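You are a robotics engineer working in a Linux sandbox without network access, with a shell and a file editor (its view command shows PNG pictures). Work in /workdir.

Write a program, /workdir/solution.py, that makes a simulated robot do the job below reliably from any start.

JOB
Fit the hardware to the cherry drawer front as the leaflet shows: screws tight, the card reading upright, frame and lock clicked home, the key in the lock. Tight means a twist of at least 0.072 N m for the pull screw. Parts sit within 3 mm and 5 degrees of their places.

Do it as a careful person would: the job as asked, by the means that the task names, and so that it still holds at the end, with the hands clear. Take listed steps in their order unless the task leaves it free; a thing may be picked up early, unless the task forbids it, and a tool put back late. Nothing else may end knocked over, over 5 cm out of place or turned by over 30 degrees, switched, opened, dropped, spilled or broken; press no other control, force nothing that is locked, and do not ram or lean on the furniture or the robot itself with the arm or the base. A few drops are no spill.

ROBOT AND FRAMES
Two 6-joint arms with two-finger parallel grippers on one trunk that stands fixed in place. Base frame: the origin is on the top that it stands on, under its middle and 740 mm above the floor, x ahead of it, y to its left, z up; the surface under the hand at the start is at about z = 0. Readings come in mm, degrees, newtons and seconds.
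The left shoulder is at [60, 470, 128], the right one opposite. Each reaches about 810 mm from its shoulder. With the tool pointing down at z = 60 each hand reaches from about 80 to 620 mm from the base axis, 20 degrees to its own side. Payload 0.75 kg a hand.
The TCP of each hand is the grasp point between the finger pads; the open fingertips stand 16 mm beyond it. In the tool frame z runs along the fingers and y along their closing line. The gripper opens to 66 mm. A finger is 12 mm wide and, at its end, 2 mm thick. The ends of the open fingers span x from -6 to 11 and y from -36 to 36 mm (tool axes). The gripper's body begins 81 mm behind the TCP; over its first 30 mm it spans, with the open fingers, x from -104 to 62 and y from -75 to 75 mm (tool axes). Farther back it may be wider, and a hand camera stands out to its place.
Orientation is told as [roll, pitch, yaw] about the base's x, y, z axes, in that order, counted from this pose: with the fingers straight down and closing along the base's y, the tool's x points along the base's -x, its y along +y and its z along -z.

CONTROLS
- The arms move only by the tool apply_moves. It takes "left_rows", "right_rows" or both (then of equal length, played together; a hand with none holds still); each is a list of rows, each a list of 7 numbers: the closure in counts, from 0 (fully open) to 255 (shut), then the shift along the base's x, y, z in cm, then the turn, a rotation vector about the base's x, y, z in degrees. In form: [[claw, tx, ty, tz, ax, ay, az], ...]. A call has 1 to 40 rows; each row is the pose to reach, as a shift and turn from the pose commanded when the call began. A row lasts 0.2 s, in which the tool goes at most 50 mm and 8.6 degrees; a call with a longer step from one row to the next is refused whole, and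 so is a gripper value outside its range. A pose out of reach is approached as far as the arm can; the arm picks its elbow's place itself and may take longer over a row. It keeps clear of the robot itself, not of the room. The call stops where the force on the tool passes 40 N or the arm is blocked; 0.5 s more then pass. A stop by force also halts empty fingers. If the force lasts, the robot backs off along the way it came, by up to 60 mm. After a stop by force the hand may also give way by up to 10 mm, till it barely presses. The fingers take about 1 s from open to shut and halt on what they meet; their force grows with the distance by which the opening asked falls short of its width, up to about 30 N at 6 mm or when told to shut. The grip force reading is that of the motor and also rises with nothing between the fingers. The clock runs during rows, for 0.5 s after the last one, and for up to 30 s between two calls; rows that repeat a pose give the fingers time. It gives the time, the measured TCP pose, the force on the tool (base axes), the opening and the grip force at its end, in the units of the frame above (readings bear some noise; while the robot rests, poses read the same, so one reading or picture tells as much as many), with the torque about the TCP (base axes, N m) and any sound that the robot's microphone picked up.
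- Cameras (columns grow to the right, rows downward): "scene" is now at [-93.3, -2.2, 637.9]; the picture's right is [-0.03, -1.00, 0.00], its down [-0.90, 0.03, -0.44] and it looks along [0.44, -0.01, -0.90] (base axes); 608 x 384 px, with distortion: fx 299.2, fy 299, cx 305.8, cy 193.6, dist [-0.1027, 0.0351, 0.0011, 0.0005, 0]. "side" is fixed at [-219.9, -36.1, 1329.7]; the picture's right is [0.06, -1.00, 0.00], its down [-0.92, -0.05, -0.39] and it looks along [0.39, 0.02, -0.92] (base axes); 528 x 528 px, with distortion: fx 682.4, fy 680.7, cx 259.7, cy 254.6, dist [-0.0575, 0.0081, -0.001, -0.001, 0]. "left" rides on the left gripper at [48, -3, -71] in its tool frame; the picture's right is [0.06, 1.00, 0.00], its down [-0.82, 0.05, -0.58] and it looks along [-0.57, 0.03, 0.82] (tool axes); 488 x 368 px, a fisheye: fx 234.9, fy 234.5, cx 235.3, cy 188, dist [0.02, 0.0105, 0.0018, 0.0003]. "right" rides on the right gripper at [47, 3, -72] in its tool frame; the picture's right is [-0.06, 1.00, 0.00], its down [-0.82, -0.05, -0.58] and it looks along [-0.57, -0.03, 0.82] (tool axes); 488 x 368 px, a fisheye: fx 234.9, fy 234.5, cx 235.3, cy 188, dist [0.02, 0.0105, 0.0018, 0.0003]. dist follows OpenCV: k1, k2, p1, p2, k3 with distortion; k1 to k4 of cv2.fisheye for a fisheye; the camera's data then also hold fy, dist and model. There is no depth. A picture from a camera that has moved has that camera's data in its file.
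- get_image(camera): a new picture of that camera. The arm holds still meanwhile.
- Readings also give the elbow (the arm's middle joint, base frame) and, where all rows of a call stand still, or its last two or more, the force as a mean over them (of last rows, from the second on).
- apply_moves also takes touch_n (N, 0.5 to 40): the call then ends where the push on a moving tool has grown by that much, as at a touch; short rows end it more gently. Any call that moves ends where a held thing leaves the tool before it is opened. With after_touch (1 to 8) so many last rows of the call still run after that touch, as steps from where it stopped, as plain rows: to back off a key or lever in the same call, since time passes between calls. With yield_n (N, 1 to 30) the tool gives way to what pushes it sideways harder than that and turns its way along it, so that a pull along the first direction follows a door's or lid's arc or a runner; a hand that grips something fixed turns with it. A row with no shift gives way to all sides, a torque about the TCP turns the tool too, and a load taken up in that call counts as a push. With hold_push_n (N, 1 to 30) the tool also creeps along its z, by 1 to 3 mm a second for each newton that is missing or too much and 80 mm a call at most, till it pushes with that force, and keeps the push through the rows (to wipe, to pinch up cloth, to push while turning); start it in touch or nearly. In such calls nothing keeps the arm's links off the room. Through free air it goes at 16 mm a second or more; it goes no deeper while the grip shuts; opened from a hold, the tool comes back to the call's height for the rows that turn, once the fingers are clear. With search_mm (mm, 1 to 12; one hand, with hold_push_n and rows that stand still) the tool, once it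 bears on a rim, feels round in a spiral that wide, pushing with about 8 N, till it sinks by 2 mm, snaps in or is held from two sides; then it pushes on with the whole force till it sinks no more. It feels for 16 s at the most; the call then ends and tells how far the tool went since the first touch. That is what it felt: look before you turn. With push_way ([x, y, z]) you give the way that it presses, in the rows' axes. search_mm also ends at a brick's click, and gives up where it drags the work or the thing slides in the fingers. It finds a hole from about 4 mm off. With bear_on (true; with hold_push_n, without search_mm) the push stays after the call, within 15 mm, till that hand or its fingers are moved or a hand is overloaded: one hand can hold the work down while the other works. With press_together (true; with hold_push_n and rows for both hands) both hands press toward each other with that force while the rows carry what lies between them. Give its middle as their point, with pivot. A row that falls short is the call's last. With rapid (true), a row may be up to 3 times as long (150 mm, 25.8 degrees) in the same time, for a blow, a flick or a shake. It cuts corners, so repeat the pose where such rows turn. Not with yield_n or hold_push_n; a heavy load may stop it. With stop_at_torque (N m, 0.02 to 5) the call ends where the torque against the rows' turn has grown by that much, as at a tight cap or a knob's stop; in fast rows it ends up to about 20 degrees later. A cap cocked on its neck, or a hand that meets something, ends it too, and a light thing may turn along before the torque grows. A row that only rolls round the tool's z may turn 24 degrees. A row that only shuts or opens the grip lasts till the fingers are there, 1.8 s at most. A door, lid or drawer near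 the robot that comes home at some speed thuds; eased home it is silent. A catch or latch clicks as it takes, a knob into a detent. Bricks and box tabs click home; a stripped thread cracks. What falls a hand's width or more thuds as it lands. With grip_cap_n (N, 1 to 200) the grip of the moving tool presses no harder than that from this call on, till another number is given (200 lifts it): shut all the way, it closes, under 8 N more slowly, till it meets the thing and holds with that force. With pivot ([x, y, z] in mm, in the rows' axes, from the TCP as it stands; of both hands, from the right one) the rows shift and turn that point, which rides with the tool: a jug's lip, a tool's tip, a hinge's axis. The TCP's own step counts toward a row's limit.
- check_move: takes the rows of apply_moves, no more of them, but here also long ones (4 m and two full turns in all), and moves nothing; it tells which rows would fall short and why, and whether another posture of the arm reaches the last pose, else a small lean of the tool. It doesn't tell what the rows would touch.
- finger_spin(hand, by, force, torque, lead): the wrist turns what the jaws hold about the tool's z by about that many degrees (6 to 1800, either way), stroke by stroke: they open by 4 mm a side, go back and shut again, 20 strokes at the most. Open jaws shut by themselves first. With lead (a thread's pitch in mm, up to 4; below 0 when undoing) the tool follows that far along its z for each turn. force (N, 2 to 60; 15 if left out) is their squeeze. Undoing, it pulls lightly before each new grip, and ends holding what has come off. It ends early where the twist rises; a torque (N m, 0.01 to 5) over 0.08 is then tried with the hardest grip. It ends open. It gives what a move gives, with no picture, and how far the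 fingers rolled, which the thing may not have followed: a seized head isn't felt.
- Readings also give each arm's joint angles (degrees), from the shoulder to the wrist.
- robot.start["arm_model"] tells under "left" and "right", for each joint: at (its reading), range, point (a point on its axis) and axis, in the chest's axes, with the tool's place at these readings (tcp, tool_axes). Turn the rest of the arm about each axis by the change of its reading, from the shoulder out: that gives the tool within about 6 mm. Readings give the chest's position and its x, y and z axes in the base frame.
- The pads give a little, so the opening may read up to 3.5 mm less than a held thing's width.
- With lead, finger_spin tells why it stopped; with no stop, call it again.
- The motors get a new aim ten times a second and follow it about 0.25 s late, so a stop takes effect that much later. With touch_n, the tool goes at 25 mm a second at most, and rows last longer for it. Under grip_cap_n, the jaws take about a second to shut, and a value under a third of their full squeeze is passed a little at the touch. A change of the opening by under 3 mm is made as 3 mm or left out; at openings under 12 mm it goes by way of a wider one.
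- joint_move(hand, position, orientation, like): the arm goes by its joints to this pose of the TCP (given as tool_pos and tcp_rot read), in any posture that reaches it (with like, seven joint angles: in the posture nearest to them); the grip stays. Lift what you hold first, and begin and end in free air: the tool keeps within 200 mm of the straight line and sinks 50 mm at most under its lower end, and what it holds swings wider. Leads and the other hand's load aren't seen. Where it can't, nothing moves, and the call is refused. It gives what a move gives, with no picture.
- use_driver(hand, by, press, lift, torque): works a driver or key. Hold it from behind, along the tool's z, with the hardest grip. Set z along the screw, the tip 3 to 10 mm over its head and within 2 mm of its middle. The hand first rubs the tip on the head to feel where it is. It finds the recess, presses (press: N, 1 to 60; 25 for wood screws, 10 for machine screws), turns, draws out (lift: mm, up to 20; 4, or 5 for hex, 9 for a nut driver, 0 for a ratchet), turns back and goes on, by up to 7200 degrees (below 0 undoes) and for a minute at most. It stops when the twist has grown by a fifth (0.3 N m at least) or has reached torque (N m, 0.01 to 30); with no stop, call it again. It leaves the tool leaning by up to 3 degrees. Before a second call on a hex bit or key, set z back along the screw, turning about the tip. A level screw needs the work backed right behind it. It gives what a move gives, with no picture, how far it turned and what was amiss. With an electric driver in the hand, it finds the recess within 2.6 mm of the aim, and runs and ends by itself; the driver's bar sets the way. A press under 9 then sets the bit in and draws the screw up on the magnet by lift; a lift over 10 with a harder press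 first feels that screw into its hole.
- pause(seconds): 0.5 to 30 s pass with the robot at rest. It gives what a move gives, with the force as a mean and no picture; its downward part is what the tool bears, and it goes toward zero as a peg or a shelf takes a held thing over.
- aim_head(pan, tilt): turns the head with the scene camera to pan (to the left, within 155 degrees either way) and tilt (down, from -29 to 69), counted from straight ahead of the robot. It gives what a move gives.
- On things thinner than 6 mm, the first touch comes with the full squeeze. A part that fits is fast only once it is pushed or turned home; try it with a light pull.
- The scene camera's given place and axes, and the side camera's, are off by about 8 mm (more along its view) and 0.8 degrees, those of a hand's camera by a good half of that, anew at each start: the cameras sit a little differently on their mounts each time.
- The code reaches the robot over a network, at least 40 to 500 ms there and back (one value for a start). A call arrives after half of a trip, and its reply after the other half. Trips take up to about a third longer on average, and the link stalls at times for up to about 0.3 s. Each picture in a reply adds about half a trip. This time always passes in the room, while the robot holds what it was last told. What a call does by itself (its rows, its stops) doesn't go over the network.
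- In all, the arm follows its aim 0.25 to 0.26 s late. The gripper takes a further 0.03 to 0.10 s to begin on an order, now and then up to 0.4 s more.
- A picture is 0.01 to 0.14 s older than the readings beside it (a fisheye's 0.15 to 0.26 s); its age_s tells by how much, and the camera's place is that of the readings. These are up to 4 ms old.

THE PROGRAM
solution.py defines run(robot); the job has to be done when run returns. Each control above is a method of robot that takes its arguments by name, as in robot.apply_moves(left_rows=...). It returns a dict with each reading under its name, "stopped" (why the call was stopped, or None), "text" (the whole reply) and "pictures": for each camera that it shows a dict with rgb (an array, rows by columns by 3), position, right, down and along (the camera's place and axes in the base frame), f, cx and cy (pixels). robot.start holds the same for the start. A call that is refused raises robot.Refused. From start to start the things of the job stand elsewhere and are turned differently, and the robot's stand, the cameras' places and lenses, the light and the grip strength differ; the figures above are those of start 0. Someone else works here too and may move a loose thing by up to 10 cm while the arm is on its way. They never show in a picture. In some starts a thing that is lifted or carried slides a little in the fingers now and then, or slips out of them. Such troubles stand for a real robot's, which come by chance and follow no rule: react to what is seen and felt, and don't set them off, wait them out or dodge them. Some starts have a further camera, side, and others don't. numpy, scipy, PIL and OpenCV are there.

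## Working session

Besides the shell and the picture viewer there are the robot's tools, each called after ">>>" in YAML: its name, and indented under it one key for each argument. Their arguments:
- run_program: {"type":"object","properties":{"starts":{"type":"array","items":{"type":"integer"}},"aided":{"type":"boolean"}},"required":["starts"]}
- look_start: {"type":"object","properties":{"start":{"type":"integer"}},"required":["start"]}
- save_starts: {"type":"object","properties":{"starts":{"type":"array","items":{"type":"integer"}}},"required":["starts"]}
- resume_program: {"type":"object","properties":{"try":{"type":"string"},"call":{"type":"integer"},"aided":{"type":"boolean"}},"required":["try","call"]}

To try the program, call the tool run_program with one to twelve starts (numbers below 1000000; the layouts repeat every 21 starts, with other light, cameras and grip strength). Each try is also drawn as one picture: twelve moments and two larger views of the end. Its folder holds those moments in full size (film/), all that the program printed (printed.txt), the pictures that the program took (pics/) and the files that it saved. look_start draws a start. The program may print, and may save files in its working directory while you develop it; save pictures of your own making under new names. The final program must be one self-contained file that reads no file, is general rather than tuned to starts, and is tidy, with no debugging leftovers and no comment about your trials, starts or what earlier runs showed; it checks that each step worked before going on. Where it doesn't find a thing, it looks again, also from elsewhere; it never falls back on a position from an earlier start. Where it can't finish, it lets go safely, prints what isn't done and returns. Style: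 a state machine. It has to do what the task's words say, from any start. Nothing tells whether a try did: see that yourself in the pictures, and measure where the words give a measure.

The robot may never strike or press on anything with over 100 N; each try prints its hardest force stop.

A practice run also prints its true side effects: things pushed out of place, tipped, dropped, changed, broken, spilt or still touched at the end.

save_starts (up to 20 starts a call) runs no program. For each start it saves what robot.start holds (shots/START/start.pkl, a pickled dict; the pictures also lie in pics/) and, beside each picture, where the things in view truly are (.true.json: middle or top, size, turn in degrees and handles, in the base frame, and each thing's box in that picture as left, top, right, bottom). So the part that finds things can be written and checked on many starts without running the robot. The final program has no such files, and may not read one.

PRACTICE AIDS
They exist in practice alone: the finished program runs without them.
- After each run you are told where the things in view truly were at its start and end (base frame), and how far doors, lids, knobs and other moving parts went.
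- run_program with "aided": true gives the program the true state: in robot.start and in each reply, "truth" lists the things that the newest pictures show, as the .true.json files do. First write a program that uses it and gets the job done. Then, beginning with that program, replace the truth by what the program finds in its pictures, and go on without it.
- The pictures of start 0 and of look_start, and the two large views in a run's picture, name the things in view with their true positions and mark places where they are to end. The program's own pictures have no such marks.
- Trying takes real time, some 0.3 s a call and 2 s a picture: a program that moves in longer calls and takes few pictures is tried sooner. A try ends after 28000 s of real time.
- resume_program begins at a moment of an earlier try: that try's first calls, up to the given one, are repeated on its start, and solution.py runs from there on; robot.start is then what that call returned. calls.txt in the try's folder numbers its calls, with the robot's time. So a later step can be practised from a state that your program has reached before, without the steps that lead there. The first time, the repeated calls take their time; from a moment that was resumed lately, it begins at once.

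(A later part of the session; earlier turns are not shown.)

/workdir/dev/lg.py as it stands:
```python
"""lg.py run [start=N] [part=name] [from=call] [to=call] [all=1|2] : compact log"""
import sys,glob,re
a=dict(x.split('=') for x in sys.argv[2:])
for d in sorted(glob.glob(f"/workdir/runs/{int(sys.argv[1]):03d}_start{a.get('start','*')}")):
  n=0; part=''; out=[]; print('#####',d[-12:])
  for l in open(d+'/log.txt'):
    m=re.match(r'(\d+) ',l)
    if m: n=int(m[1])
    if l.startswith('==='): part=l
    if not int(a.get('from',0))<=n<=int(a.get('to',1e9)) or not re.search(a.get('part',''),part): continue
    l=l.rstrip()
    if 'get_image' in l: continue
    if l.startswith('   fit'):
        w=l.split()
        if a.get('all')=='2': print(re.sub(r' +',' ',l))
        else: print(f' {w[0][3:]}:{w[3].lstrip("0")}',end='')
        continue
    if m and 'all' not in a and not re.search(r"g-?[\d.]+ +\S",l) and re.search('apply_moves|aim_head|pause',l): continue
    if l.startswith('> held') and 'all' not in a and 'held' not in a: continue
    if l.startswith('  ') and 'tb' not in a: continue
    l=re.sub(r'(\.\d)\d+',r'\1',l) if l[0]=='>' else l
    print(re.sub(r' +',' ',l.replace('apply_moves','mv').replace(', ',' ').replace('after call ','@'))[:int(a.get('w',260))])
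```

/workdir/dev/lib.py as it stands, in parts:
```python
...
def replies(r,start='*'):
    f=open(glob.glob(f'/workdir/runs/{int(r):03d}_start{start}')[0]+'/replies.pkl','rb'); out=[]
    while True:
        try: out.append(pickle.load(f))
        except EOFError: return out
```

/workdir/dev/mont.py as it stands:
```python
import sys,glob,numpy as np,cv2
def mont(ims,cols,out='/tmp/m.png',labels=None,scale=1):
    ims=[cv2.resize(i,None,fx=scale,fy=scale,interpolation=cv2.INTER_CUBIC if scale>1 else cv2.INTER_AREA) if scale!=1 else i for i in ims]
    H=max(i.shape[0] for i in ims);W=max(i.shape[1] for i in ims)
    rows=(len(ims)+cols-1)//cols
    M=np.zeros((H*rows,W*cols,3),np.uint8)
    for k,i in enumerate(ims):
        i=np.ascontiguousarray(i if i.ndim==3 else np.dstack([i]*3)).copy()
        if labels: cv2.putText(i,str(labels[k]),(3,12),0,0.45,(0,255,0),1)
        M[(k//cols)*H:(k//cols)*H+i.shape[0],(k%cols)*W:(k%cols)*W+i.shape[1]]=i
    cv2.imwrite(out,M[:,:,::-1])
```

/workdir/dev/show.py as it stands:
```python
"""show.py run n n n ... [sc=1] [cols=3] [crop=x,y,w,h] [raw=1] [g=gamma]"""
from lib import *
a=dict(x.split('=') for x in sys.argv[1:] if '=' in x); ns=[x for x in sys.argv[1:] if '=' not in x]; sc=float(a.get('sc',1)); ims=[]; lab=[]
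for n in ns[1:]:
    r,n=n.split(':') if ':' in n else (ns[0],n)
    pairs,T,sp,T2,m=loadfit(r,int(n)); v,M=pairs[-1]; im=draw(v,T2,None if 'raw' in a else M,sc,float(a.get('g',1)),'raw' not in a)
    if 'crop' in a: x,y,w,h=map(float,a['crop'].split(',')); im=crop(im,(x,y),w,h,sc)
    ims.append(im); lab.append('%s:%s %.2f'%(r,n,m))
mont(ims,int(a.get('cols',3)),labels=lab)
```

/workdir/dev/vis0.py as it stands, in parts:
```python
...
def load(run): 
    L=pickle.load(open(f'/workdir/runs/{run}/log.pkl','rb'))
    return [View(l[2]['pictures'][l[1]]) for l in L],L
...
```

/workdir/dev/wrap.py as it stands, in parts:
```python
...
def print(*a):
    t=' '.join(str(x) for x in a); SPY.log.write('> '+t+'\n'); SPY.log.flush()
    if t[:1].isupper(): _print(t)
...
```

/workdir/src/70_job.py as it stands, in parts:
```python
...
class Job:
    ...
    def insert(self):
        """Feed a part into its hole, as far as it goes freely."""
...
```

```bash
cd /workdir && python3 dev/lg.py 53 part=pull held=1 w=200 | head -200
```

```text
##### s/053_start0
=== take pull @88 t=145.9
> grasp gap 457.4 spin -65.0 [-8. 0. 38.] [0. 0. 0.]
 45:.99 46:.99> grasp gap 453.3 spin -64.2 [-8. 0. 38.] [0. 0. 0.]
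 47:1.00 48:1.00 49:.98 50:.98 51:.94 52:.92> grasp [-0.1 1.0 -0.3]
> width 10.4
 53:.90> held [-0.1 -0.6 0.0] [-0.4 -0.2 0.0]
 54:.91> held [-0.1 -0.5 0. ] [-0.4 -0.2 0.1]
=== carry pull @103 t=165.6
 55:.73> held [-0.2 -0.4 0.0] [-0.2 0.4 0.1]
 56:.99> off [-0.9 1.6 58.6 -0.0 1.1 -0.5 ]
 57:.69> held [-0.9 0.3 -0.0] [1.1 0.8 0.1]
 58:1.00> off [ 2.2 1.7 16.2 2.0 0.4 0.6]
=== insert pull @107 t=172.3
 59:.76> held [-0.8 -0.2 0. ] [0.1 0.5 0.2]
 60:1.00> off [-0.8 -1.7 8.8 -1.0 -0.5 0.0]
 61:.77> held [-0.8 -0.1 -0. ] [0.3 0.6 0.3 ]
 62:1.00> off [-0.0 -0.1 8.9 -0.7 -0.2 0.0]
 63:.82> held [-0.7 -0.4 -0.0] [-0.1 1.5 0.0]
 64:1.00> off [-0.5 -0.1 2.3 -1.4 0.5 -0.0]
 65:.74> held [-0.8 -0.0 -0.0] [0.4 1.7 0.2]
 66:1.00> off [-0.5 0.1 2.2 -1.1 0.7 0.1]
 67:.73> held [2.0 0.1 0.0] [-0.2 0.5 -0.0]
 68:1.00> off [-0.1 0.6 10.3 -1.2 1.4 0.1]
 69:.74> held [2.0 0.0 0.0] [-0.5 0.5 -0.1]
 70:1.00> off [-0.0 0.4 7.3 -1.6 1.2 -0.0]
 71:.70> held [-0.7 0.1 -0.0] [-0.1 1.6 0.0]
 72:1.00> off [-3.5 0.9 11.9 0.6 1.3 0.2]
 73:.77> held [2.0 0.1 0.0] [-0.3 0.6 -0.0]
 74:1.00> off [ 0.7 -0.3 7.3 -0.1 0.2 -0.1 ]
 75:.71> held [2.0 0.1 0.0] [-0.2 0.6 -0.0]
 76:1.00> off [0.0 0.2 7.2 0.1 0.3 0.1]
 77:.77> held [ 1.5 -0.1 0.0] [-0.8 0.8 -0.2]
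 78:1.00> off [-0.0 -0.0 6.0 -0.5 0.3 0.0]
 79:.69> held [1.4 0.0 0.0] [-0.4 0.7 -0.1]
 80:1.00> off [-0.1 -0.1 6.0 -0.4 0.1 0.0]
 81:.75> held [0.0 0.0 0.0] [0.0 0.6 0.0]
 82:1.00> off [ 0.6 -1.4 14.6 -0.2 0.8 0.2]
 83:.76> held [ 0.0 -0.2 0.0] [-0.4 0.7 -0.2 ]
 84:1.00> off [ 0.0 -0.1 7.7 -0.5 0.9 -0.0]
 85:.75> held [ 0.0 -0.2 0.0] [-0.4 0.6 -0.1]
 86:1.00> off [ 0.1 -0.4 6.0 -0.7 0.8 -0.0]
 87:.74> held [-0.0 -0.1 0.0] [-0.2 0.7 -0.0]
 88:1.00> off [ 0.1 -0.4 6.0 -0.8 0.8 0.0]
 89:.78> held [-0.0 0.1 0.0] [0.2 0.5 0.1]
 90:1.00> off [ 0.8 -1.8 12.7 -0.3 1.4 0.2]
 91:.73> held [-0.0 -0.0 0.0] [-0.0 0.5 -0.0]
 92:1.00> off [-0.0 -0.2 8.4 -0.1 1.5 -0. ]
 93:.74> held [-0.0 0.1 0.0] [0.2 0.5 0.1]
 94:1.00> off [ 0.1 0.2 7.5 0.6 0.1 -0.0]
 95:.73> held [-0.0 0.1 0.0] [0.2 0.4 0.1]
 96:1.00> off [ 0.3 -0.0 7.8 0.5 -0. -0.0]
 97:.74> held [-0.0 0.1 0.0] [0.1 0.5 0.1]
 98:1.00> off [ 0.4 -0.0 8.5 0.4 0.0 -0.0]
 99:.74> held [-0.0 0.1 0.0] [0.2 0.4 0.1]
 100:1.00> off [ 0.3 -0.0 8.6 0.4 -0.0 -0.0]
 101:.74> held [-0.0 0.2 0.0] [0.2 0.3 0.2]
 102:1.00> off [ 0.2 0.1 8.6 0.5 -0.1 0.0]
 103:.75> held [-0.6 -0.1 0.0] [-0.3 0.7 -0.1]
 104:1.00> off [ 0.1 -0.0 6.2 -0.3 0.1 -0.3 ]
 105:.74> held [-0.7 -0.1 0.0] [-0.2 0.7 -0.0]
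 106:1.00> off [ 0.1 -0.0 6.1 -0.6 -0.0 -0.2]
 107:.72> held [-0.1 0.1 0.0] [0.2 0.6 0.1]
 108:1.00> off [ 0.5 -0.4 12. -0.2 0.6 -0.0]
 109:.78> held [-0.0 -0.0 0.0] [0.0 0.7 0.0]
 110:1.00> off [ 0.2 -0.3 8.3 -0.5 0.7 -0.1]
 111:.75> held [-0.0 -0.1 0.0] [-0.1 0.7 -0.0]
 112:1.00> off [ 0.1 -0.0 8.1 -0.5 0.6 -0.2]
 113:.79> held [-0.1 -0.2 0.0] [-0.3 0.8 -0.0]
 114:1.00> off [ 0.1 0.0 6.0 -1.0 0.7 -0.2]
 115:.74> held [-0.1 0.0 0.0] [0.2 0.8 0.0]
 116:1.00> off [ 0.3 -0.1 6.0 -0.7 0.5 -0.1]
 117:.72> held [-0.0 0.1 0.0] [0.3 0.4 0.1]
 118:1.00> off [ 0.9 -0.9 12.2 -0.3 1.0 -0.0]
> TROUBLE insert pull the pull does not go into its hole
 119:.70> truth [('pull backplate' [251.0 -34.0 21.0] -6.0 0) ('drawer pull' [251.0 -35.0 43.0] -6.0 0) ('pull screw' [234.0 -257.0 32.0] -78.0 0) ('pull screw' [273.0 -249.0 32.0] -78.0 0)]
real 421 s
##### s/053_start1
=== take pull @56 t=112.7
> grasp gap 483.3 spin -69.4 [-8. 0. 38.] [0. 0. 0.]
 25:.98 26:.95> grasp gap 484.2 spin -70.2 [-8. 0. 38.] [0. 0. 0.]
 27:.99 28:1.00 29:.98 30:1.00 31:.95 32:.93> grasp [ 0.2 -0.3 0.1 ]
> width 10.2
 33:.90> held [-0.0 -0.0 0.0] [ 0.2 -0.2 0.1]
 34:.96> held [-0.0 -0.0 -0. ] [ 0.1 -0.2 0.1]
=== carry pull @73 t=137.7
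 35:.87> held [ 0.2 -0.1 -0.0] [ 0.3 -0.1 0.0]
 36:1.00> off [ 1.3 1.0 61.0 0.0 0.3 0.1]
 37:.88> held [-0.4 0.0 0.0] [ 0.3 0.1 -0.2]
 38:1.00> off [-1.2 0.8 17.9 0.1 0.2 -0.3]
=== insert pull @77 t=144.8
 39:.82> held [-0.4 0.0 0.0] [ 0.4 0.1 -0.2 ]
 40:1.00> off [ 0.2 -0.0 8.6 0.3 0.1 -0.0]
 41:.71> held [ 0.8 -0.4 0.0] [-0.3 0.2 0.1]
 42:1.00> off [-0.2 -0.1 2.8 -0.4 0.2 0.2]
 43:.67> held [ 0.2 -0.2 0.0] [0.0 0.1 0.3]
 44:1.00> off [-0.4 -0.3 1.7 -0.6 -0.0 0.3]
 45:.85> held [-0.7 0.1 0.1 ] [ 0.8 -0.3 -0.0]
 46:1.00> off [-0.6 -0.0 0.0 -0.0 -0.6 -0.0]
=== let_go pull @87 t=157.0
=== check pull @90 t=163.3
 47:1.00 48:.86> lies [-0.1 -0.0 3.8 0.3 1.7 0.2]
=== choose pull @92 t=165.0
##### /053_start15
=== take pull @67 t=129.9
> grasp gap 514.9 spin -53.4 [-8. 0. 38.] [0. 0. 0.]
 29:.99 30:.93> grasp gap 512.2 spin -52.4 [-8. 0. 38.] [0. 0. 0.]
 31:1.00 32:1.00 33:.98 34:.95 35:.90 36:.84> grasp [ 1.0 1.6 -0.1]
> width 10.3
 37:.81> held [-0.1 -0.4 0.0] [-0.4 -0.2 0.4]
 38:.84> held [-0.0 -0.6 0.0] [-1. -0.2 0.2]
=== carry pull @85 t=156.7
 39:.81> held [ 0.2 -0.4 -0.0] [-0.3 -0.0 0.3]
 40:1.00> off [-2.8 1.7 62.1 0.2 0.3 -0.4]
 41:.78> held [-0.0 -0.1 0.0] [0.2 0.4 0.3]
 42:1.00> off [ 2.5 0.0 18.4 0.4 0.6 0.7]
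=== insert pull @89 t=163.9
 43:.82> held [0.6 0.2 0.0] [ 0.5 -0.0 0.4]
 44:1.00> off [ 1.8 0.5 9.1 0.6 -0.5 0.3]
 45:.83> held [0.6 0.3 0.0] [ 0.6 -0.0 0.4]
 46:1.00> off [ 0.0 0.4 7.6 0.9 -0.4 0.1]
 47:.82> held [0.6 0.2 0.0] [ 0.6 -0.0 0.3]
 48:1.00> off [ 0. 0.1 8.4 0.8 -0.4 0.1]
 49:.82> held [0.6 0.2 0.0] [0.4 0.0 0.3]
 50:1.00> off [-0.2 0.6 3.0 0.6 -0.3 0.1]
 51:.74> held [-0.2 -0.0 0.0] [ 0.1 -0.5 0.0]
 52:1.00> off [-0.1 0.0 -0.2 0.1 -1.0 -0.0]
=== let_go pull @105 t=185.8
=== check pull @108 t=191.3
 53:1.00 54:.72> lies [-0.4 0.2 0.9 0.4 1.4 0.5]
=== choose pull @110 t=193.1
##### s/053_start2
=== take pull @62 t=118.6
> grasp gap 392.5 spin -69.2 [-8. 0. 38.] [0. 0. 0.]
 27:.99 28:.99> grasp gap 391.9 spin -69.4 [-8. 0. 38.] [0. 0. 0.]
 29:.97 30:.98 31:.99 32:1.00 33:.89 34:.83> grasp [-0.7 -0.4 -0.6]
> width 10.3
 35:.47> held [-0.2 -0.8 -0.1] [-0.2 0.4 -0.2]
 36:.56> held [ 0.1 -0.7 -0.0] [ 0.2 -1.2 -0.2]
=== carry pull @82 t=148.1
 37:.67> held [ 0.3 -0.8 -0.0] [ 0.4 -1.4 -0.2]
 38:1.00> off [ 3.0 -1. 68.1 -0.2 -0.4 0.2]
 39:.61> held [-0.3 -0.4 0.0] [-0.3 0.8 0.0]
 40:1.00> off [-1.3 0.1 15.7 -0.6 2.0 0.2]
=== insert pull @86 t=157.4
 41:.70> held [-0.3 -0.6 0.0] [ 0.6 0.5 -0.1 ]
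 42:1.00> off [ 0.1 0.1 8.3 1. -0.1 -0.2]
 43:.76> held [-0.6 -0.7 0.0] [ 0.9 0.8 -0.0]
 44:1.00> off [ 0.3 -0.0 5.8 1.1 0.1 -0.2]
 45:.75> held [-0.6 -0.6 0.0] [ 0.8 0.8 -0.1 ]
 46:1.00> off [ 0.3 -0.1 5.7 0.9 0.1 -0.2]
 47:.73> held [0.1 0.1 0.0] [0.5 0.3 0.1]
 48:1.00> off [ 0.5 -1.1 14.3 1.1 0.3 -0.1]
 49:.74> held [0.1 0.2 0.0] [0.5 0.3 0.2]
 50:1.00> off [ 0.4 0.1 8.2 1.6 0.4 -0.0]
 51:.74> held [0.0 0.1 0.0] [0.3 0.4 0.1]
 52:1.00> off [ 0.3 0.3 6.1 0.1 0.3 -0.1 ]
 53:.74> held [0.0 0.2 0.0] [0.5 0.4 0.2 ]
 54:1.00> off [ 0.0 0.2 7.9 0.3 0.3 -0.0]
 55:.74> held [0.0 0.1 0.0] [0.5 0.4 0.1]
 56:1.00> off [-0.1 0.0 8.3 0.2 0.3 -0.1]
 57:.76> held [-0. 0.1 0.0] [0.4 0.5 0.1 ]
 58:1.00> off [-0.0 0.0 6.1 -0.0 0.3 -0.1]
 59:.74> held [-0.0 0.2 0.0] [0.5 0.5 0.1]
 60:1.00> off [-0.0 0.1 6.3 -0.4 0.3 -0.1]
 61:.74> held [-0.1 0.1 0.0] [0.2 0.5 0.1]
 62:1.00> off [-0.2 0.9 11.3 0.0 0.8 -0.0]
 63:.75> held [-0.1 0.1 0.0] [0.3 0.5 0.1]
 64:1.00> off [-0.1 0.5 8.8 0.1 0.8 -0.0]
 65:.74> held [-0.1 0.1 0.0] [0.2 0.5 0.1]
 66:1.00> off [-0.1 0.2 8.3 -0.1 0.8 -0.0]
 67:.76> held [-0.1 0.3 -0.0] [0.5 0.7 0.1]
 68:1.00> off [ 0.0 0.3 5.8 -0.1 1.0 0.0]
 69:.79> held [-0.2 0.8 -0.0] [-0.1 0.8 0.1]
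 70:1.00> off [-0.0 0.0 5.5 -1.0 1.0 -0.0]
 71:.69> held [ 0.2 0. -0.0] [-0.1 0.0 0.0]
 72:1.00> off [-0.0 -0. 12.2 -1.0 1.1 -0.0]
 73:.74> held [ 0.3 -0.2 -0.0] [-0.4 -0.1 -0.0]
 74:1.00> off [ 0.1 0.2 7.3 -1.3 0.9 -0.0]
 75:.68> held [ 0.3 -0.2 -0.0] [-0.5 0.1 -0.0]
 76:1.00> off [ 0.5 0.2 10.1 0.1 0.3 -0.0]
 77:.69> held [ 0.2 -0.5 -0.0] [ 0.3 0. -0.0]
 78:1.00> off [ 0.1 -0.2 7.3 0.8 0.0 0.0]
 79:.73> held [-0.2 -0.5 -0.0] [ 0.6 0.4 -0.1]
 80:1.00> off [-0.0 -0.5 6.1 1.2 0.4 -0.1]
 81:.75> held [-0.3 -0.5 -0.0] [ 0.5 0.5 -0.1]
 82:1.00> off [-0.0 -0.5 6.1 0.9 0.4 -0.1]
 83:.71> held [-0.1 0.1 -0.0] [0.3 0.4 0.1]
 84:1.00> off [-0.0 -0.2 10.7 1.4 0.9 0.0]
 85:.76> held [-0.1 0.1 -0.0] [0.4 0.5 0.2]
 86:1.00> off [-0.0 0.3 7.9 1.5 0.9 0.1]
 87:.75> held [-0.4 -0.0 -0.0] [0.1 1.0 0.1 ]
 88:1.00> off [-0.0 0.4 6.0 0.0 0.8 -0.0]
 89:.75> held [-0.4 -0.0 -0.0] [0.1 0.9 0.1]
 90:1.00> off [-0.1 0.4 6.4 0.0 0.6 0.0]
 91:.76> held [-0.4 0.0 -0.0] [0.2 0.9 0.2 ]
 92:1.00> off [-0.0 -0.3 8.1 0. 0.6 0.0]
 93:.72> held [-0.4 -0.0 -0.0] [0.2 0.9 0.1]
 94:1.00> off [-0.1 -0.0 8.3 -0.0 0.6 0.0]
 95:.73> held [-0.5 0.1 -0.0] [0.3 0.9 0.1]
```

```bash
cd /workdir && python3 - <<'E'
import json,glob
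f=sorted(glob.glob('shots/0/pics/*scene*.true.json'))[0]
d=json.load(open(f))
for t in d['things']: print({k:v for k,v in t.items() if k!='box'})
print([k for k in d])
E
ls runs | tail -12; ls runs/053_start2 | head -20
```

```text
{'name': 'cherry drawer front', 'centre': [232.0, -15.0, 10.0], 'size': [340.0, 144.0, 19.0], 'yaw': -83.0, 'tilt': 0, 'foot_top_z': [0.0, 19.0]}
{'name': 'pull backplate', 'centre': [387.0, 289.0, 26.0], 'size': [150.0, 28.0, 3.0], 'yaw': -88.0, 'tilt': 0, 'foot_top_z': [24.0, 27.0]}
{'name': 'drawer pull', 'centre': [503.0, 293.0, 31.0], 'size': [140.0, 18.0, 41.0], 'yaw': -88.0, 'tilt': 0, 'foot_top_z': [10.0, 52.0]}
{'name': 'label card', 'centre': [183.0, -358.0, 31.0], 'size': [76.0, 38.0, 2.0], 'yaw': -52.0, 'tilt': 0, 'foot_top_z': [30.0, 32.0]}
{'name': 'lock ring', 'centre': [328.0, 288.0, 26.0], 'size': [30.0, 30.0, 4.0], 'yaw': -88.0, 'tilt': 0, 'foot_top_z': [24.0, 28.0]}
{'name': 'drawer key', 'centre': [331.0, 228.0, 25.0], 'size': [24.0, 6.0, 44.0], 'yaw': -88.0, 'tilt': 3, 'foot_top_z': [3.0, 47.0]}
{'name': 'pull screw', 'centre': [234.0, -257.0, 32.0], 'size': [9.0, 9.0, 22.0], 'yaw': -78.0, 'tilt': 0, 'foot_top_z': [21.0, 43.0]}
{'name': 'pull screw', 'centre': [273.0, -249.0, 32.0], 'size': [9.0, 9.0, 22.0], 'yaw': -78.0, 'tilt': 0, 'foot_top_z': [21.0, 43.0]}
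{'name': 'card frame', 'centre': [448.0, 291.0, 16.0], 'size': [104.0, 48.0, 13.0], 'yaw': -88.0, 'tilt': 0, 'foot_top_z': [9.0, 22.0]}
{'name': 'drawer lock', 'centre': [326.0, 348.0, 16.0], 'size': [24.0, 24.0, 24.0], 'yaw': -88.0, 'tilt': 0, 'foot_top_z': [4.0, 28.0]}
{'name': 'hardware board', 'centre': [413.0, 290.0, 14.0], 'size': [190.0, 240.0, 27.0], 'yaw': -88.0, 'tilt': 0, 'foot_top_z': [0.0, 27.0]}
{'name': 'electric cross screwdriver', 'centre': [382.0, -285.0, 159.0], 'size': [42.0, 42.0, 134.0], 'yaw': -99.0, 'tilt': 0, 'foot_top_z': [92.0, 226.0]}
{'name': 'way bar (green end pushed in: it drives in; red: o', 'centre': [377.0, -284.0, 108.0], 'moves': 'slides', 'axis': [-0.99, 0.16, -0.01], 'now': 5.0, 'shut_open': [-5.0, 5.0]}
{'name': 'electric cross screwdriver shaft', 'centre': [383.0, -285.0, 55.0], 'moves': 'turns', 'axis': [-0.01, 0.0, 1.0], 'pivot': [383.0, -285.0, 6.0], 'now': -0.0, 'shut_open': [0.0, 360.0]}
{'name': 'screw block', 'centre': [253.0, -253.0, 15.0], 'size': [50.0, 80.0, 30.0], 'yaw': -78.0, 'tilt': 0, 'foot_top_z': [0.0, 30.0]}
{'name': 'cross screwdriver', 'centre': [370.0, -367.0, 101.0], 'size': [32.0, 28.0, 190.0], 'yaw': -99.0, 'tilt': 1, 'foot_top_z': [6.0, 196.0]}
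['time_s', 'things']
048_start2
048_start3
049_start0
050_start0
051_start0
052_start0
053_start0
053_start1
053_start15
053_start2
053_start4
053_start9
calls.txt
film
film.png
fit001.pkl
fit002.pkl
fit003.pkl
fit004.pkl
fit005.pkl
fit006.pkl
fit007.pkl
fit008.pkl
fit009.pkl
fit010.pkl
fit011.pkl
fit012.pkl
fit013.pkl
fit014.pkl
fit015.pkl
fit016.pkl
fit017.pkl
```

```bash
cd /workdir && python3 dev/show.py 53.2 42 43 44 45 53.1:39 53.1:41 sc=1.3 cols=3 raw=1
```

```text
(no output)
```

View /tmp/m.png

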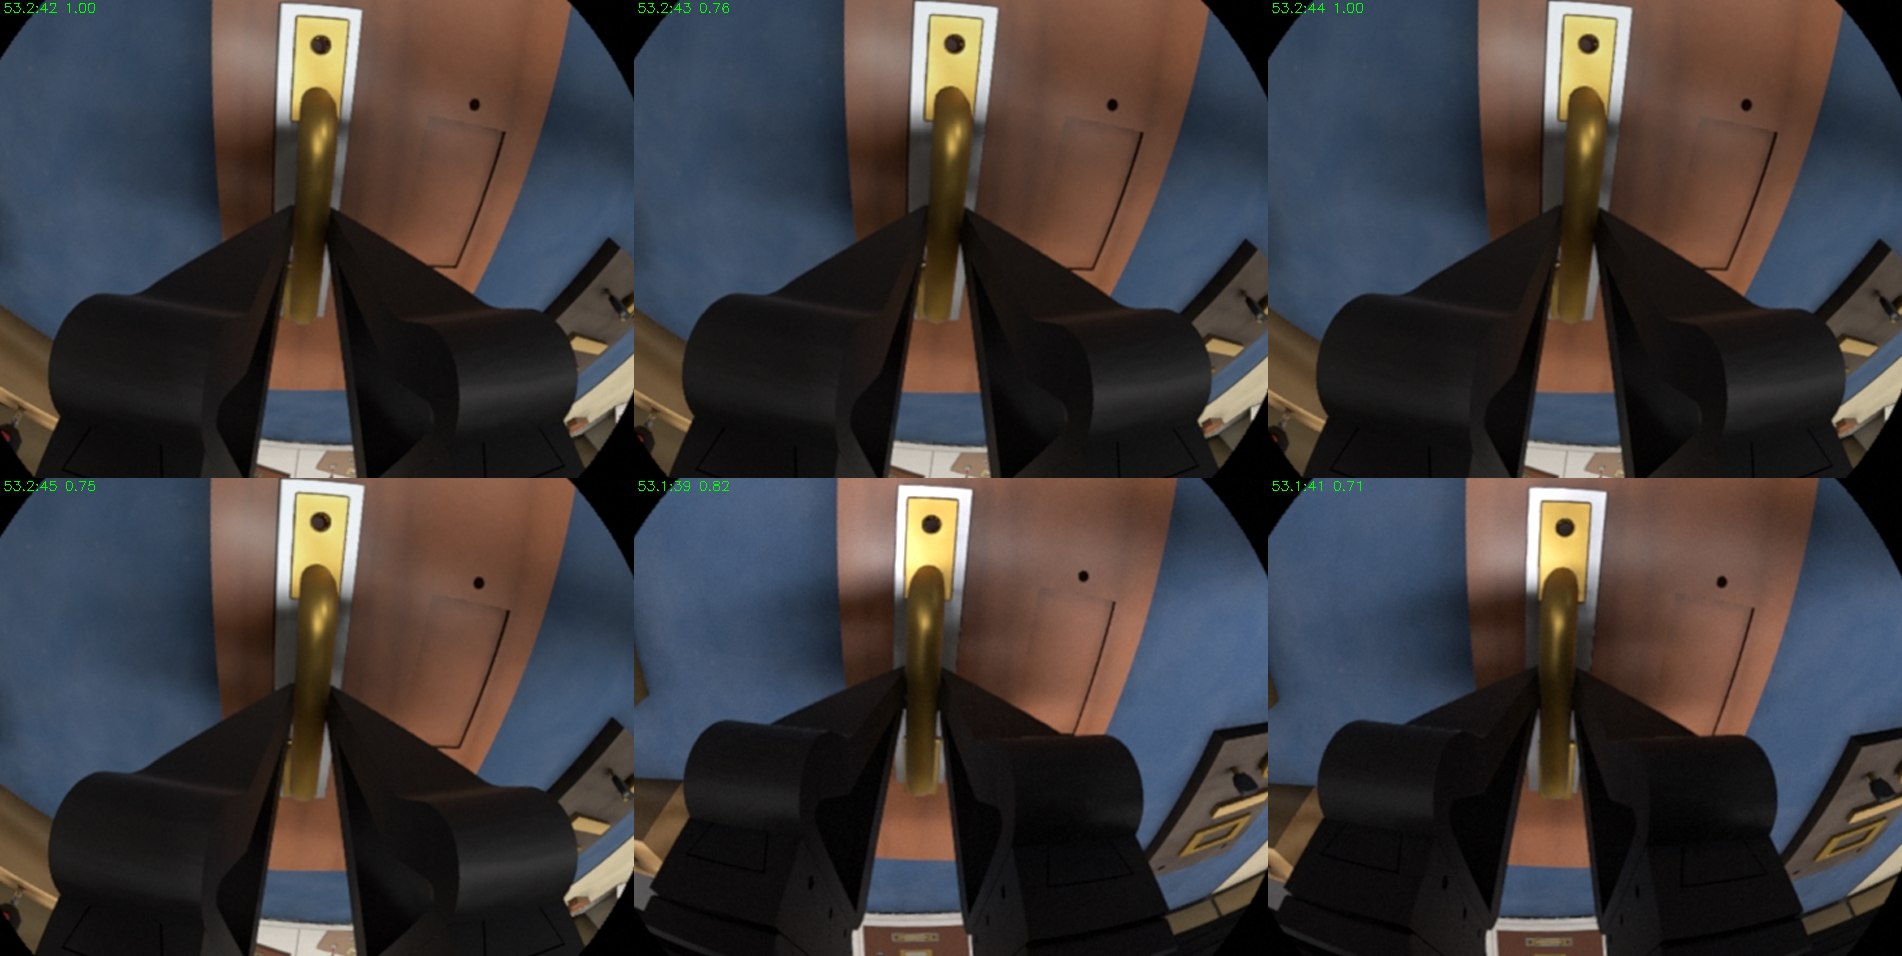

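```bash
cd /workdir && for s in 0 1 2 4 9 15; do grep -H -E "^> +lies|TROUBLE|truth" runs/053_start$s/log.txt | cut -c1-220; done; python3 dev/lg.py 53 start=9 part=pull held=1 w=200 | head -60;  python3 dev/lg.py 53 start=4 part=pull held=1 w=200 | head -60
```

```text
runs/053_start0/log.txt:>    lies [-0.68 -0.1   0.23 -0.2  -0.66 -0.16]
runs/053_start0/log.txt:> TROUBLE insert pull the pull does not go into its hole
runs/053_start0/log.txt:> truth [('pull backplate', [251.0, -34.0, 21.0], -6.0, 0), ('drawer pull', [251.0, -35.0, 43.0], -6.0, 0), ('pull screw', [234.0, -257.0, 32.0], -78.0, 0), ('pull screw', [273.0, -249.0, 32.0], -
runs/053_start1/log.txt:>    lies [-0.21 -0.12  0.45 -0.15 -0.33 -0.13]
runs/053_start1/log.txt:>    lies [-0.18 -0.02  3.87  0.36  1.74  0.21]
runs/053_start1/log.txt:>    lies [-0.13 -0.1  -0.44  0.05  0.    0.  ]
runs/053_start1/log.txt:>    lies [-0.09  0.07 -0.98  0.17 -0.08 -0.  ]
runs/053_start1/log.txt:> TROUBLE fetch_driver tightening the driver is not where it was
runs/053_start1/log.txt:> truth []
runs/053_start2/log.txt:>    lies [ 0.17  0.02  0.58 -0.15 -0.36 -0.02]
runs/053_start2/log.txt:> TROUBLE insert pull the pull does not go into its hole
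runs/053_start2/log.txt:> truth [('pull backplate', [274.0, -59.0, 21.0], 12.0, 0), ('drawer pull', [274.0, -58.0, 40.0], 12.0, 1), ('pull screw', [331.0, -298.0, 32.0], -106.0, 0), ('pull screw', [370.0, -310.0, 32.0], 
runs/053_start4/log.txt:>    lies [ 0.65 -0.48  0.73  0.13 -0.3  -0.02]
runs/053_start4/log.txt:>    lies [ 0.1   0.4   3.95 -0.2   2.23  0.13]
runs/053_start4/log.txt:>    lies [-0.99 -0.96  0.32 -0.07  0.21  0.  ]
runs/053_start4/log.txt:>    lies [-0.65  0.38 -0.61  0.07  0.08  0.  ]
runs/053_start4/log.txt:> TROUBLE fetch_driver tightening the driver is not where it was
runs/053_start4/log.txt:> truth []
runs/053_start9/log.txt:>    lies [-0.11 -0.34  0.66 -0.05 -0.29  0.03]
runs/053_start9/log.txt:> TROUBLE insert pull the pull does not go into its hole
runs/053_start9/log.txt:> truth [('pull backplate', [269.0, -27.0, 21.0], -1.0, 0), ('drawer pull', [269.0, -28.0, 42.0], -1.0, 0), ('pull screw', [125.0, -170.0, 32.0], -113.0, 0), ('pull screw', [161.0, -186.0, 32.0], 
runs/053_start15/log.txt:>    lies [-0.24 -0.    0.5   0.01 -0.46 -0.05]
runs/053_start15/log.txt:>    lies [-0.45  0.2   0.94  0.43  1.48  0.53]
runs/053_start15/log.txt:>    lies [-0.32 -0.27 -0.49  0.04 -0.04  0.  ]
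runs/053_start15/log.txt:>    lies [-1.62 -0.09 -0.03  0.05  0.14 -0.  ]
##### s/053_start9
=== take pull @72 t=135.0
> grasp gap 437.8 spin -70.5 [-8. 0. 38.] [0. 0. 0.]
 37:.98 38:.97> grasp gap 433.2 spin -70.1 [-8. 0. 38.] [0. 0. 0.]
 39:.97 40:.94 41:.95 42:.93 43:.89 44:.84> grasp [ 0.6 -0.2 0.5]
> width 10.2
 45:.82> held [-0.4 -0.1 -0.0] [-0. -0.2 0.2]
 46:.84> held [-0.4 -0.0 0.0] [ 0.2 -0.4 0.3]
=== carry pull @89 t=160.8
 47:.54> held [-1.4 -0.6 0. ] [0.3 0.2 0.1]
 48:1.00> off [-1.5 0.0 58.1 0.1 0.9 -0.6]
 49:.70> held [-1.4 0.1 0.0] [-0.0 0.1 0.2]
 50:1.00> off [-2.0 0.9 20.5 -0.4 -0.0 0.0]
=== insert pull @93 t=168.5
 51:.71> held [-0.1 -0.1 0.0] [0.2 1.1 0.4 ]
 52:1.00> off [ 0.6 -0.4 8.2 0.3 1.1 0.0]
 53:.74> held [-0.1 -0.2 0.0] [0.0 1.1 0.3]
 54:1.00> off [ 0.4 -0.0 8.0 0.2 1.2 0.0]
 55:.74> held [-0.1 -0.2 0.0] [0.1 1.1 0.3]
 56:1.00> off [ 0.0 -0.2 8.0 0.2 1.2 0. ]
 57:.73> held [ 0.2 -0.1 0.0] [-0.1 0.9 0.4]
 58:1.00> off [ 0.3 -0.3 5.1 -0.0 0.9 0.0]
 59:.73> held [ 0.1 -0.1 0.0] [-0.1 0.9 0.4]
 60:1.00> off [ 0.3 -0.3 5.1 -0.3 0.8 0.0]
 61:.70> held [ 0.5 -0.1 -0.0] [-0.3 0.3 -0.0]
 62:1.00> off [ 0.3 -0.1 10.2 -0.3 1.3 -0.0]
 63:.70> held [ 0.5 -0.0 -0. ] [-0.1 0.3 -0.0]
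 64:1.00> off [ 0.2 0.0 8.9 -0.1 1.3 0.0]
 65:.74> held [ 0.5 -0.0 0.0] [-0.1 0.2 -0. ]
 66:1.00> off [ 0.3 -0.2 5.9 -0.4 1.0 0.0]
 67:.72> held [0.3 0.0 0.0] [0.1 0.3 0.0]
 68:1.00> off [ 0.5 -0.7 5.9 -0.5 1.0 0.0]
 69:.72> held [ 0.0 -0.0 -0.0] [ 0.3 0.2 -0.0]
 70:1.00> off [ 0.8 -1.4 11.3 0.1 1.4 -0.0]
 71:.72> held [ 0.0 -0.0 -0.0] [ 0.0 0.2 -0.0]
 72:1.00> off [ 0.5 -0.4 8.4 0.0 1.4 0.0]
 73:.72> held [ 0.0 -0.0 -0. ] [ 0.0 0.2 -0.0]
 74:1.00> off [0.3 0.0 8.3 0.2 1.5 0.0]
 75:.66> held [-0.0 -0.0 -0. ] [0.0 0.2 0.0]
 76:1.00> off [0.4 0.3 7.2 0.1 0.1 0.2]
 77:.65> held [-0.0 -0.0 -0. ] [0.0 0.2 0.0]
 78:1.00> off [0.1 0.2 7.3 0.1 0.0 0.4 ]
 79:.71> held [ 0.0 -0.3 -0.0] [0.0 0.2 0.0]
 80:1.00> off [-1.0 -0.4 9.7 0.2 0.3 -0.0]
 81:.72> held [ 0.0 -0.3 -0.0] [0.4 0.2 0. ]
 82:1.00> off [ 0.9 0.0 8.9 0.3 0.5 -0.3]
 83:.71> held [ 0.0 -0.2 -0.0] [0.5 0.1 0.0]
 84:1.00> off [ 0.5 0.2 7.9 0.5 0.2 -0.0]
 85:.71> held [ 0.0 -0.2 -0.0] [-0.3 0.2 0.0]
 86:1.00> off [ 0.2 -0.0 8.0 -0.2 0.2 -0.0]
 87:.65> held [-0.5 -0.1 0.0] [-0.2 0.6 0.1]
 88:1.00> off [ 0.3 0.0 6.2 -0.5 0.5 0.0]
 89:.67> held [-0.6 -0.1 0.0] [-0.2 0.7 -0. ]
 90:1.00> off [ 0.4 -0.4 6.1 -0.8 0.4 -0.1]
 91:.71> held [-0.1 -0.1 0.0] [-0.2 0.5 -0.0]
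 92:1.00> off [ 0.0 -0.0 10.5 -0.7 1.1 -0.2]
 93:.68> held [-0.0 -0.0 0.0] [-0.0 0.4 -0.0]
 94:1.00> off [ 0.1 0.1 8.3 -0.6 1.0 -0.2]
 95:.73> held [-0.0 -0.0 0.0] [-0.1 0.4 -0.0]
 96:1.00> off [ 0.4 -0.0 6.0 -0.9 0.9 -0.1]
##### s/053_start4
=== take pull @61 t=138.7
> grasp gap 448.1 spin -36.5 [-8. 0. 38.] [0. 0. 0.]
 25:.99 26:.99> grasp gap 446.2 spin -36.3 [-8. 0. 38.] [0. 0. 0.]
 27:1.00 28:.99 29:.93 30:.88 31:.88 32:.77> grasp [ 0.2 -0.5 0.3]
> width 10.3
 33:.73> held [-0.1 0.2 -0.0] [ 0.1 -0.4 0.1]
 34:.80> held [-0.1 0.2 -0.0] [ 0.0 -0.2 0.1]
=== carry pull @79 t=170.1
 35:.69> held [ 0.0 -0.2 0.0] [-0.5 0.3 -0.1]
 36:1.00> off [ 2.1 2.6 61.7 -0.9 0.8 -0.1 ]
 37:.86> held [-0.0 -0. 0.0] [-0.0 0.7 0.2]
 38:1.00> off [-0.1 0.8 19.0 1.1 0.5 0.4]
=== insert pull @83 t=178.2
 39:.77> held [-0.5 -0.2 0.0] [-0.8 1.0 -0.1]
 40:1.00> off [-0.5 -0.1 6.5 -0.3 0.4 0.0]
 41:.70> held [-0.5 0.1 0.0] [-0.2 0.7 0.3]
 42:1.00> off [-0.8 0.8 7.4 0.3 0.2 0.4]
 43:.80> held [-0.5 0.0 0.0] [-0.3 1.0 0.2]
 44:1.00> off [ 0.2 0.1 9.5 0.1 0.2 -0.1]
 45:.74> held [-0.4 0.0 0.0] [-0.3 0.5 0.2]
 46:1.00> off [-0.2 -0.1 7.8 0.0 -0.2 -0.1]
 47:.67> held [-0.5 0.0 0.0] [-0.4 1.0 0.2]
 48:1.00> off [-0.4 0.5 3.4 -0.1 0.2 -0.1]
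 49:.73> held [-0.6 0.5 0.0] [0.4 0.9 0.1]
 50:1.00> off [ 0.0 0.6 0.2 0.5 -0.0 -0.1]
=== let_go pull @101 t=207.1
=== check pull @104 t=214.2
 51:.99 52:.78> lies [ 0.1 0.4 3.9 -0.2 2.2 0.1]
=== choose pull @106 t=216.5
```

View /workdir/start0/pics/000_scene.png

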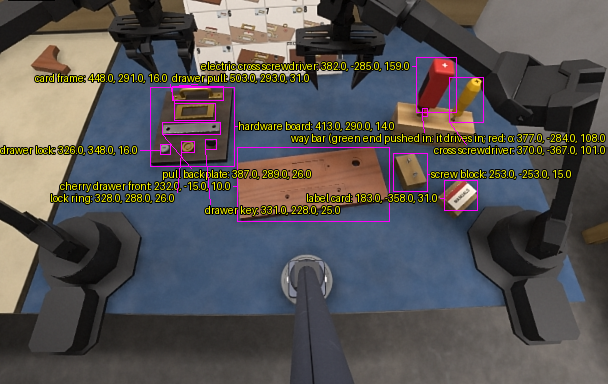

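```bash
cd /workdir && ls runs/053_start2/film runs/052_start0/film; python3 - <<'E'
import sys; sys.path.insert(0,'dev')
from lib import *
for s in (1,2,15):
    last={}
    for n,k,kw,o in replies(53,s):
        for t in o.get('truth') or []:
            if t['name'] in('pull backplate','drawer pull','cherry drawer front'):
                v=(t['centre'],t['yaw'],t['tilt'],t['foot_top_z'])
                if last.get(t['name'])!=v and t['centre'][1]<100 and t['centre'][2]<48: print(s,n,t['name'],v)
                last[t['name']]=v
E
```

```text
runs/052_start0/film:
00_336s.png
01_355s.png
02_374s.png
03_391s.png
04_401s.png
05_403s.png
06_408s.png
07_410s.png
08_412s.png
09_415s.png
10_422s.png
11_422s.png

runs/053_start2/film:
00_0s.png
01_15s.png
02_35s.png
03_64s.png
04_83s.png
05_102s.png
06_115s.png
07_140s.png
08_167s.png
09_198s.png
10_221s.png
11_245s.png
1 1 cherry drawer front ([230.0, -6.0, 10.0], -100.0, 0, [0.0, 19.0])
1 23 cherry drawer front ([250.0, 1.0, 10.0], -6.0, 0, [0.0, 19.0])
1 44 pull backplate ([244.0, -32.0, 35.0], -6.0, 1, [33.0, 37.0])
1 46 pull backplate ([246.0, -32.0, 23.0], -6.0, 0, [21.0, 25.0])
1 47 pull backplate ([246.0, -33.0, 23.0], -6.0, 0, [21.0, 25.0])
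1 50 pull backplate ([246.0, -33.0, 22.0], -6.0, 0, [20.0, 23.0])
1 52 pull backplate ([246.0, -33.0, 21.0], -6.0, 0, [19.0, 22.0])
1 78 drawer pull ([246.0, -32.0, 43.0], -6.0, 1, [22.0, 64.0])
1 79 drawer pull ([247.0, -33.0, 46.0], -6.0, 1, [24.0, 67.0])
1 80 drawer pull ([246.0, -33.0, 45.0], -6.0, 1, [24.0, 67.0])
1 82 drawer pull ([245.0, -33.0, 40.0], -5.0, 3, [16.0, 64.0])
1 84 drawer pull ([245.0, -33.0, 39.0], -6.0, 2, [16.0, 61.0])
1 86 drawer pull ([246.0, -33.0, 37.0], -6.0, 0, [16.0, 58.0])
1 131 cherry drawer front ([249.0, 1.0, 10.0], -6.0, 0, [0.0, 19.0])
1 131 pull backplate ([245.0, -33.0, 21.0], -6.0, 0, [19.0, 22.0])
1 131 drawer pull ([245.0, -33.0, 37.0], -6.0, 0, [16.0, 58.0])
1 168 cherry drawer front ([249.0, -1.0, 10.0], -6.0, 0, [0.0, 19.0])
1 168 pull backplate ([245.0, -34.0, 21.0], -6.0, 0, [19.0, 22.0])
1 168 drawer pull ([245.0, -34.0, 37.0], -6.0, 0, [16.0, 58.0])
2 1 cherry drawer front ([312.0, -54.0, 10.0], -99.0, 0, [0.0, 19.0])
2 23 cherry drawer front ([267.0, -25.0, 10.0], 12.0, 0, [0.0, 19.0])
2 46 pull backplate ([272.0, -59.0, 36.0], 12.0, 0, [34.0, 38.0])
2 48 pull backplate ([273.0, -59.0, 24.0], 11.0, 0, [22.0, 26.0])
2 49 pull backplate ([274.0, -58.0, 24.0], 11.0, 0, [23.0, 26.0])
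2 50 pull backplate ([274.0, -58.0, 24.0], 11.0, 0, [22.0, 26.0])
2 52 pull backplate ([274.0, -59.0, 23.0], 11.0, 0, [21.0, 25.0])
2 56 pull backplate ([274.0, -59.0, 21.0], 11.0, 0, [19.0, 23.0])
2 58 pull backplate ([274.0, -59.0, 21.0], 12.0, 0, [19.0, 22.0])
2 85 drawer pull ([273.0, -58.0, 47.0], 12.0, 1, [25.0, 69.0])
2 87 pull backplate ([274.0, -58.0, 21.0], 12.0, 0, [19.0, 22.0])
2 87 drawer pull ([274.0, -58.0, 40.0], 12.0, 1, [19.0, 62.0])
2 88 drawer pull ([274.0, -58.0, 39.0], 12.0, 1, [18.0, 61.0])
2 89 drawer pull ([274.0, -58.0, 40.0], 12.0, 1, [18.0, 61.0])
2 90 drawer pull ([274.0, -58.0, 39.0], 12.0, 1, [18.0, 61.0])
2 91 pull backplate ([274.0, -58.0, 21.0], 12.0, 1, [19.0, 22.0])
2 91 drawer pull ([274.0, -58.0, 37.0], 12.0, 1, [16.0, 58.0])
2 95 pull backplate ([274.0, -58.0, 21.0], 12.0, 0, [19.0, 22.0])
2 95 drawer pull ([275.0, -59.0, 45.0], 12.0, 0, [24.0, 66.0])
2 97 drawer pull ([274.0, -58.0, 39.0], 12.0, 1, [18.0, 60.0])
2 100 pull backplate ([274.0, -58.0, 21.0], 12.0, 1, [19.0, 22.0])
2 100 drawer pull ([274.0, -58.0, 37.0], 12.0, 1, [16.0, 58.0])
2 102 pull backplate ([274.0, -58.0, 21.0], 12.0, 0, [19.0, 22.0])
2 102 drawer pull ([274.0, -58.0, 39.0], 12.0, 1, [18.0, 60.0])
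2 106 drawer pull ([274.0, -58.0, 37.0], 12.0, 1, [16.0, 58.0])
2 110 drawer pull ([274.0, -57.0, 42.0], 12.0, 1, [21.0, 63.0])
2 112 drawer pull ([274.0, -58.0, 40.0], 12.0, 1, [19.0, 61.0])
2 116 drawer pull ([274.0, -58.0, 39.0], 12.0, 1, [18.0, 60.0])
2 118 pull backplate ([274.0, -58.0, 21.0], 12.0, 1, [19.0, 22.0])
2 118 drawer pull ([274.0, -58.0, 37.0], 12.0, 1, [16.0, 58.0])
2 120 pull backplate ([274.0, -58.0, 21.0], 12.0, 0, [19.0, 22.0])
2 120 drawer pull ([274.0, -58.0, 37.0], 12.0, 0, [16.0, 58.0])
2 122 drawer pull ([274.0, -58.0, 43.0], 12.0, 0, [22.0, 64.0])
2 124 drawer pull ([274.0, -58.0, 38.0], 12.0, 0, [17.0, 59.0])
2 125 drawer pull ([274.0, -58.0, 38.0], 12.0, 0, [18.0, 59.0])
2 126 drawer pull ([274.0, -58.0, 38.0], 12.0, 0, [17.0, 59.0])
2 128 drawer pull ([274.0, -58.0, 41.0], 12.0, 2, [19.0, 63.0])
2 130 drawer pull ([274.0, -58.0, 38.0], 12.0, 1, [16.0, 60.0])
2 131 drawer pull ([274.0, -59.0, 38.0], 12.0, 1, [16.0, 60.0])
2 133 drawer pull ([274.0, -59.0, 37.0], 12.0, 0, [16.0, 58.0])
2 137 pull backplate ([274.0, -59.0, 21.0], 12.0, 0, [19.0, 22.0])
2 137 drawer pull ([274.0, -59.0, 42.0], 12.0, 0, [21.0, 62.0])
2 139 drawer pull ([274.0, -58.0, 37.0], 12.0, 0, [16.0, 58.0])
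2 140 drawer pull ([274.0, -59.0, 40.0], 12.0, 0, [19.0, 61.0])
2 141 drawer pull ([274.0, -58.0, 39.0], 12.0, 0, [18.0, 60.0])
2 143 pull backplate ([274.0, -58.0, 21.0], 12.0, 1, [19.0, 22.0])
2 143 drawer pull ([274.0, -58.0, 37.0], 12.0, 1, [16.0, 58.0])
2 144 pull backplate ([274.0, -59.0, 21.0], 12.0, 0, [19.0, 22.0])
2 145 pull backplate ([274.0, -58.0, 21.0], 12.0, 0, [19.0, 22.0])
2 146 pull backplate ([274.0, -59.0, 21.0], 12.0, 0, [19.0, 22.0])
2 146 drawer pull ([274.0, -59.0, 40.0], 12.0, 1, [19.0, 61.0])
2 147 drawer pull ([274.0, -58.0, 37.0], 12.0, 1, [16.0, 58.0])
2 149 drawer pull ([274.0, -58.0, 38.0], 12.0, 1, [17.0, 59.0])
2 151 drawer pull ([274.0, -59.0, 39.0], 12.0, 1, [18.0, 60.0])
2 154 drawer pull ([274.0, -58.0, 39.0], 12.0, 1, [18.0, 60.0])
2 157 pull backplate ([274.0, -59.0, 21.0], 12.0, 1, [19.0, 22.0])
2 157 drawer pull ([274.0, -58.0, 37.0], 12.0, 1, [16.0, 58.0])
2 161 pull backplate ([274.0, -59.0, 21.0], 12.0, 0, [19.0, 22.0])
2 161 drawer pull ([274.0, -58.0, 40.0], 12.0, 1, [19.0, 61.0])
15 1 cherry drawer front ([318.0, -34.0, 10.0], -101.0, 0, [0.0, 19.0])
15 26 cherry drawer front ([276.0, -6.0, 10.0], 0.0, 0, [0.0, 19.0])
15 27 cherry drawer front ([276.0, -5.0, 10.0], 0.0, 0, [0.0, 19.0])
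15 47 pull backplate ([279.0, -37.0, 34.0], 0.0, 1, [31.0, 37.0])
15 48 pull backplate ([279.0, -37.0, 34.0], 0.0, 1, [32.0, 37.0])
15 49 pull backplate ([276.0, -40.0, 24.0], 0.0, 1, [21.0, 26.0])
15 50 pull backplate ([276.0, -39.0, 24.0], 0.0, 1, [21.0, 26.0])
15 51 pull backplate ([276.0, -40.0, 25.0], -1.0, 1, [22.0, 27.0])
15 53 pull backplate ([274.0, -40.0, 25.0], -1.0, 1, [22.0, 27.0])
15 54 pull backplate ([274.0, -40.0, 24.0], -1.0, 1, [21.0, 27.0])
15 55 pull backplate ([275.0, -40.0, 24.0], -1.0, 1, [22.0, 27.0])
15 57 pull backplate ([274.0, -39.0, 24.0], -1.0, 1, [22.0, 27.0])
15 58 pull backplate ([275.0, -39.0, 23.0], 0.0, 1, [21.0, 26.0])
15 59 pull backplate ([275.0, -39.0, 23.0], 0.0, 1, [20.0, 25.0])
15 61 pull backplate ([275.0, -39.0, 22.0], 0.0, 1, [19.0, 24.0])
15 63 pull backplate ([275.0, -39.0, 21.0], 0.0, 0, [19.0, 22.0])
15 90 pull backplate ([275.0, -39.0, 21.0], -1.0, 0, [19.0, 22.0])
15 90 drawer pull ([275.0, -39.0, 41.0], 0.0, 2, [17.0, 64.0])
15 91 pull backplate ([275.0, -39.0, 21.0], 0.0, 0, [19.0, 22.0])
15 91 drawer pull ([276.0, -40.0, 47.0], 0.0, 2, [24.0, 71.0])
15 92 drawer pull ([276.0, -39.0, 47.0], 0.0, 2, [23.0, 70.0])
15 94 drawer pull ([275.0, -40.0, 46.0], 0.0, 2, [23.0, 70.0])
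15 96 drawer pull ([275.0, -39.0, 45.0], 0.0, 2, [22.0, 69.0])
15 98 drawer pull ([275.0, -40.0, 45.0], 0.0, 2, [21.0, 68.0])
15 99 drawer pull ([275.0, -40.0, 46.0], 0.0, 2, [23.0, 69.0])
15 102 drawer pull ([274.0, -39.0, 40.0], 0.0, 2, [17.0, 64.0])
15 104 drawer pull ([275.0, -39.0, 37.0], 0.0, 0, [16.0, 58.0])
15 165 cherry drawer front ([276.0, -6.0, 10.0], 0.0, 0, [0.0, 19.0])
15 165 pull backplate ([275.0, -40.0, 21.0], 0.0, 0, [19.0, 22.0])
15 212 cherry drawer front ([275.0, -6.0, 10.0], 0.0, 0, [0.0, 19.0])
15 212 pull backplate ([275.0, -39.0, 21.0], 0.0, 0, [19.0, 22.0])
```

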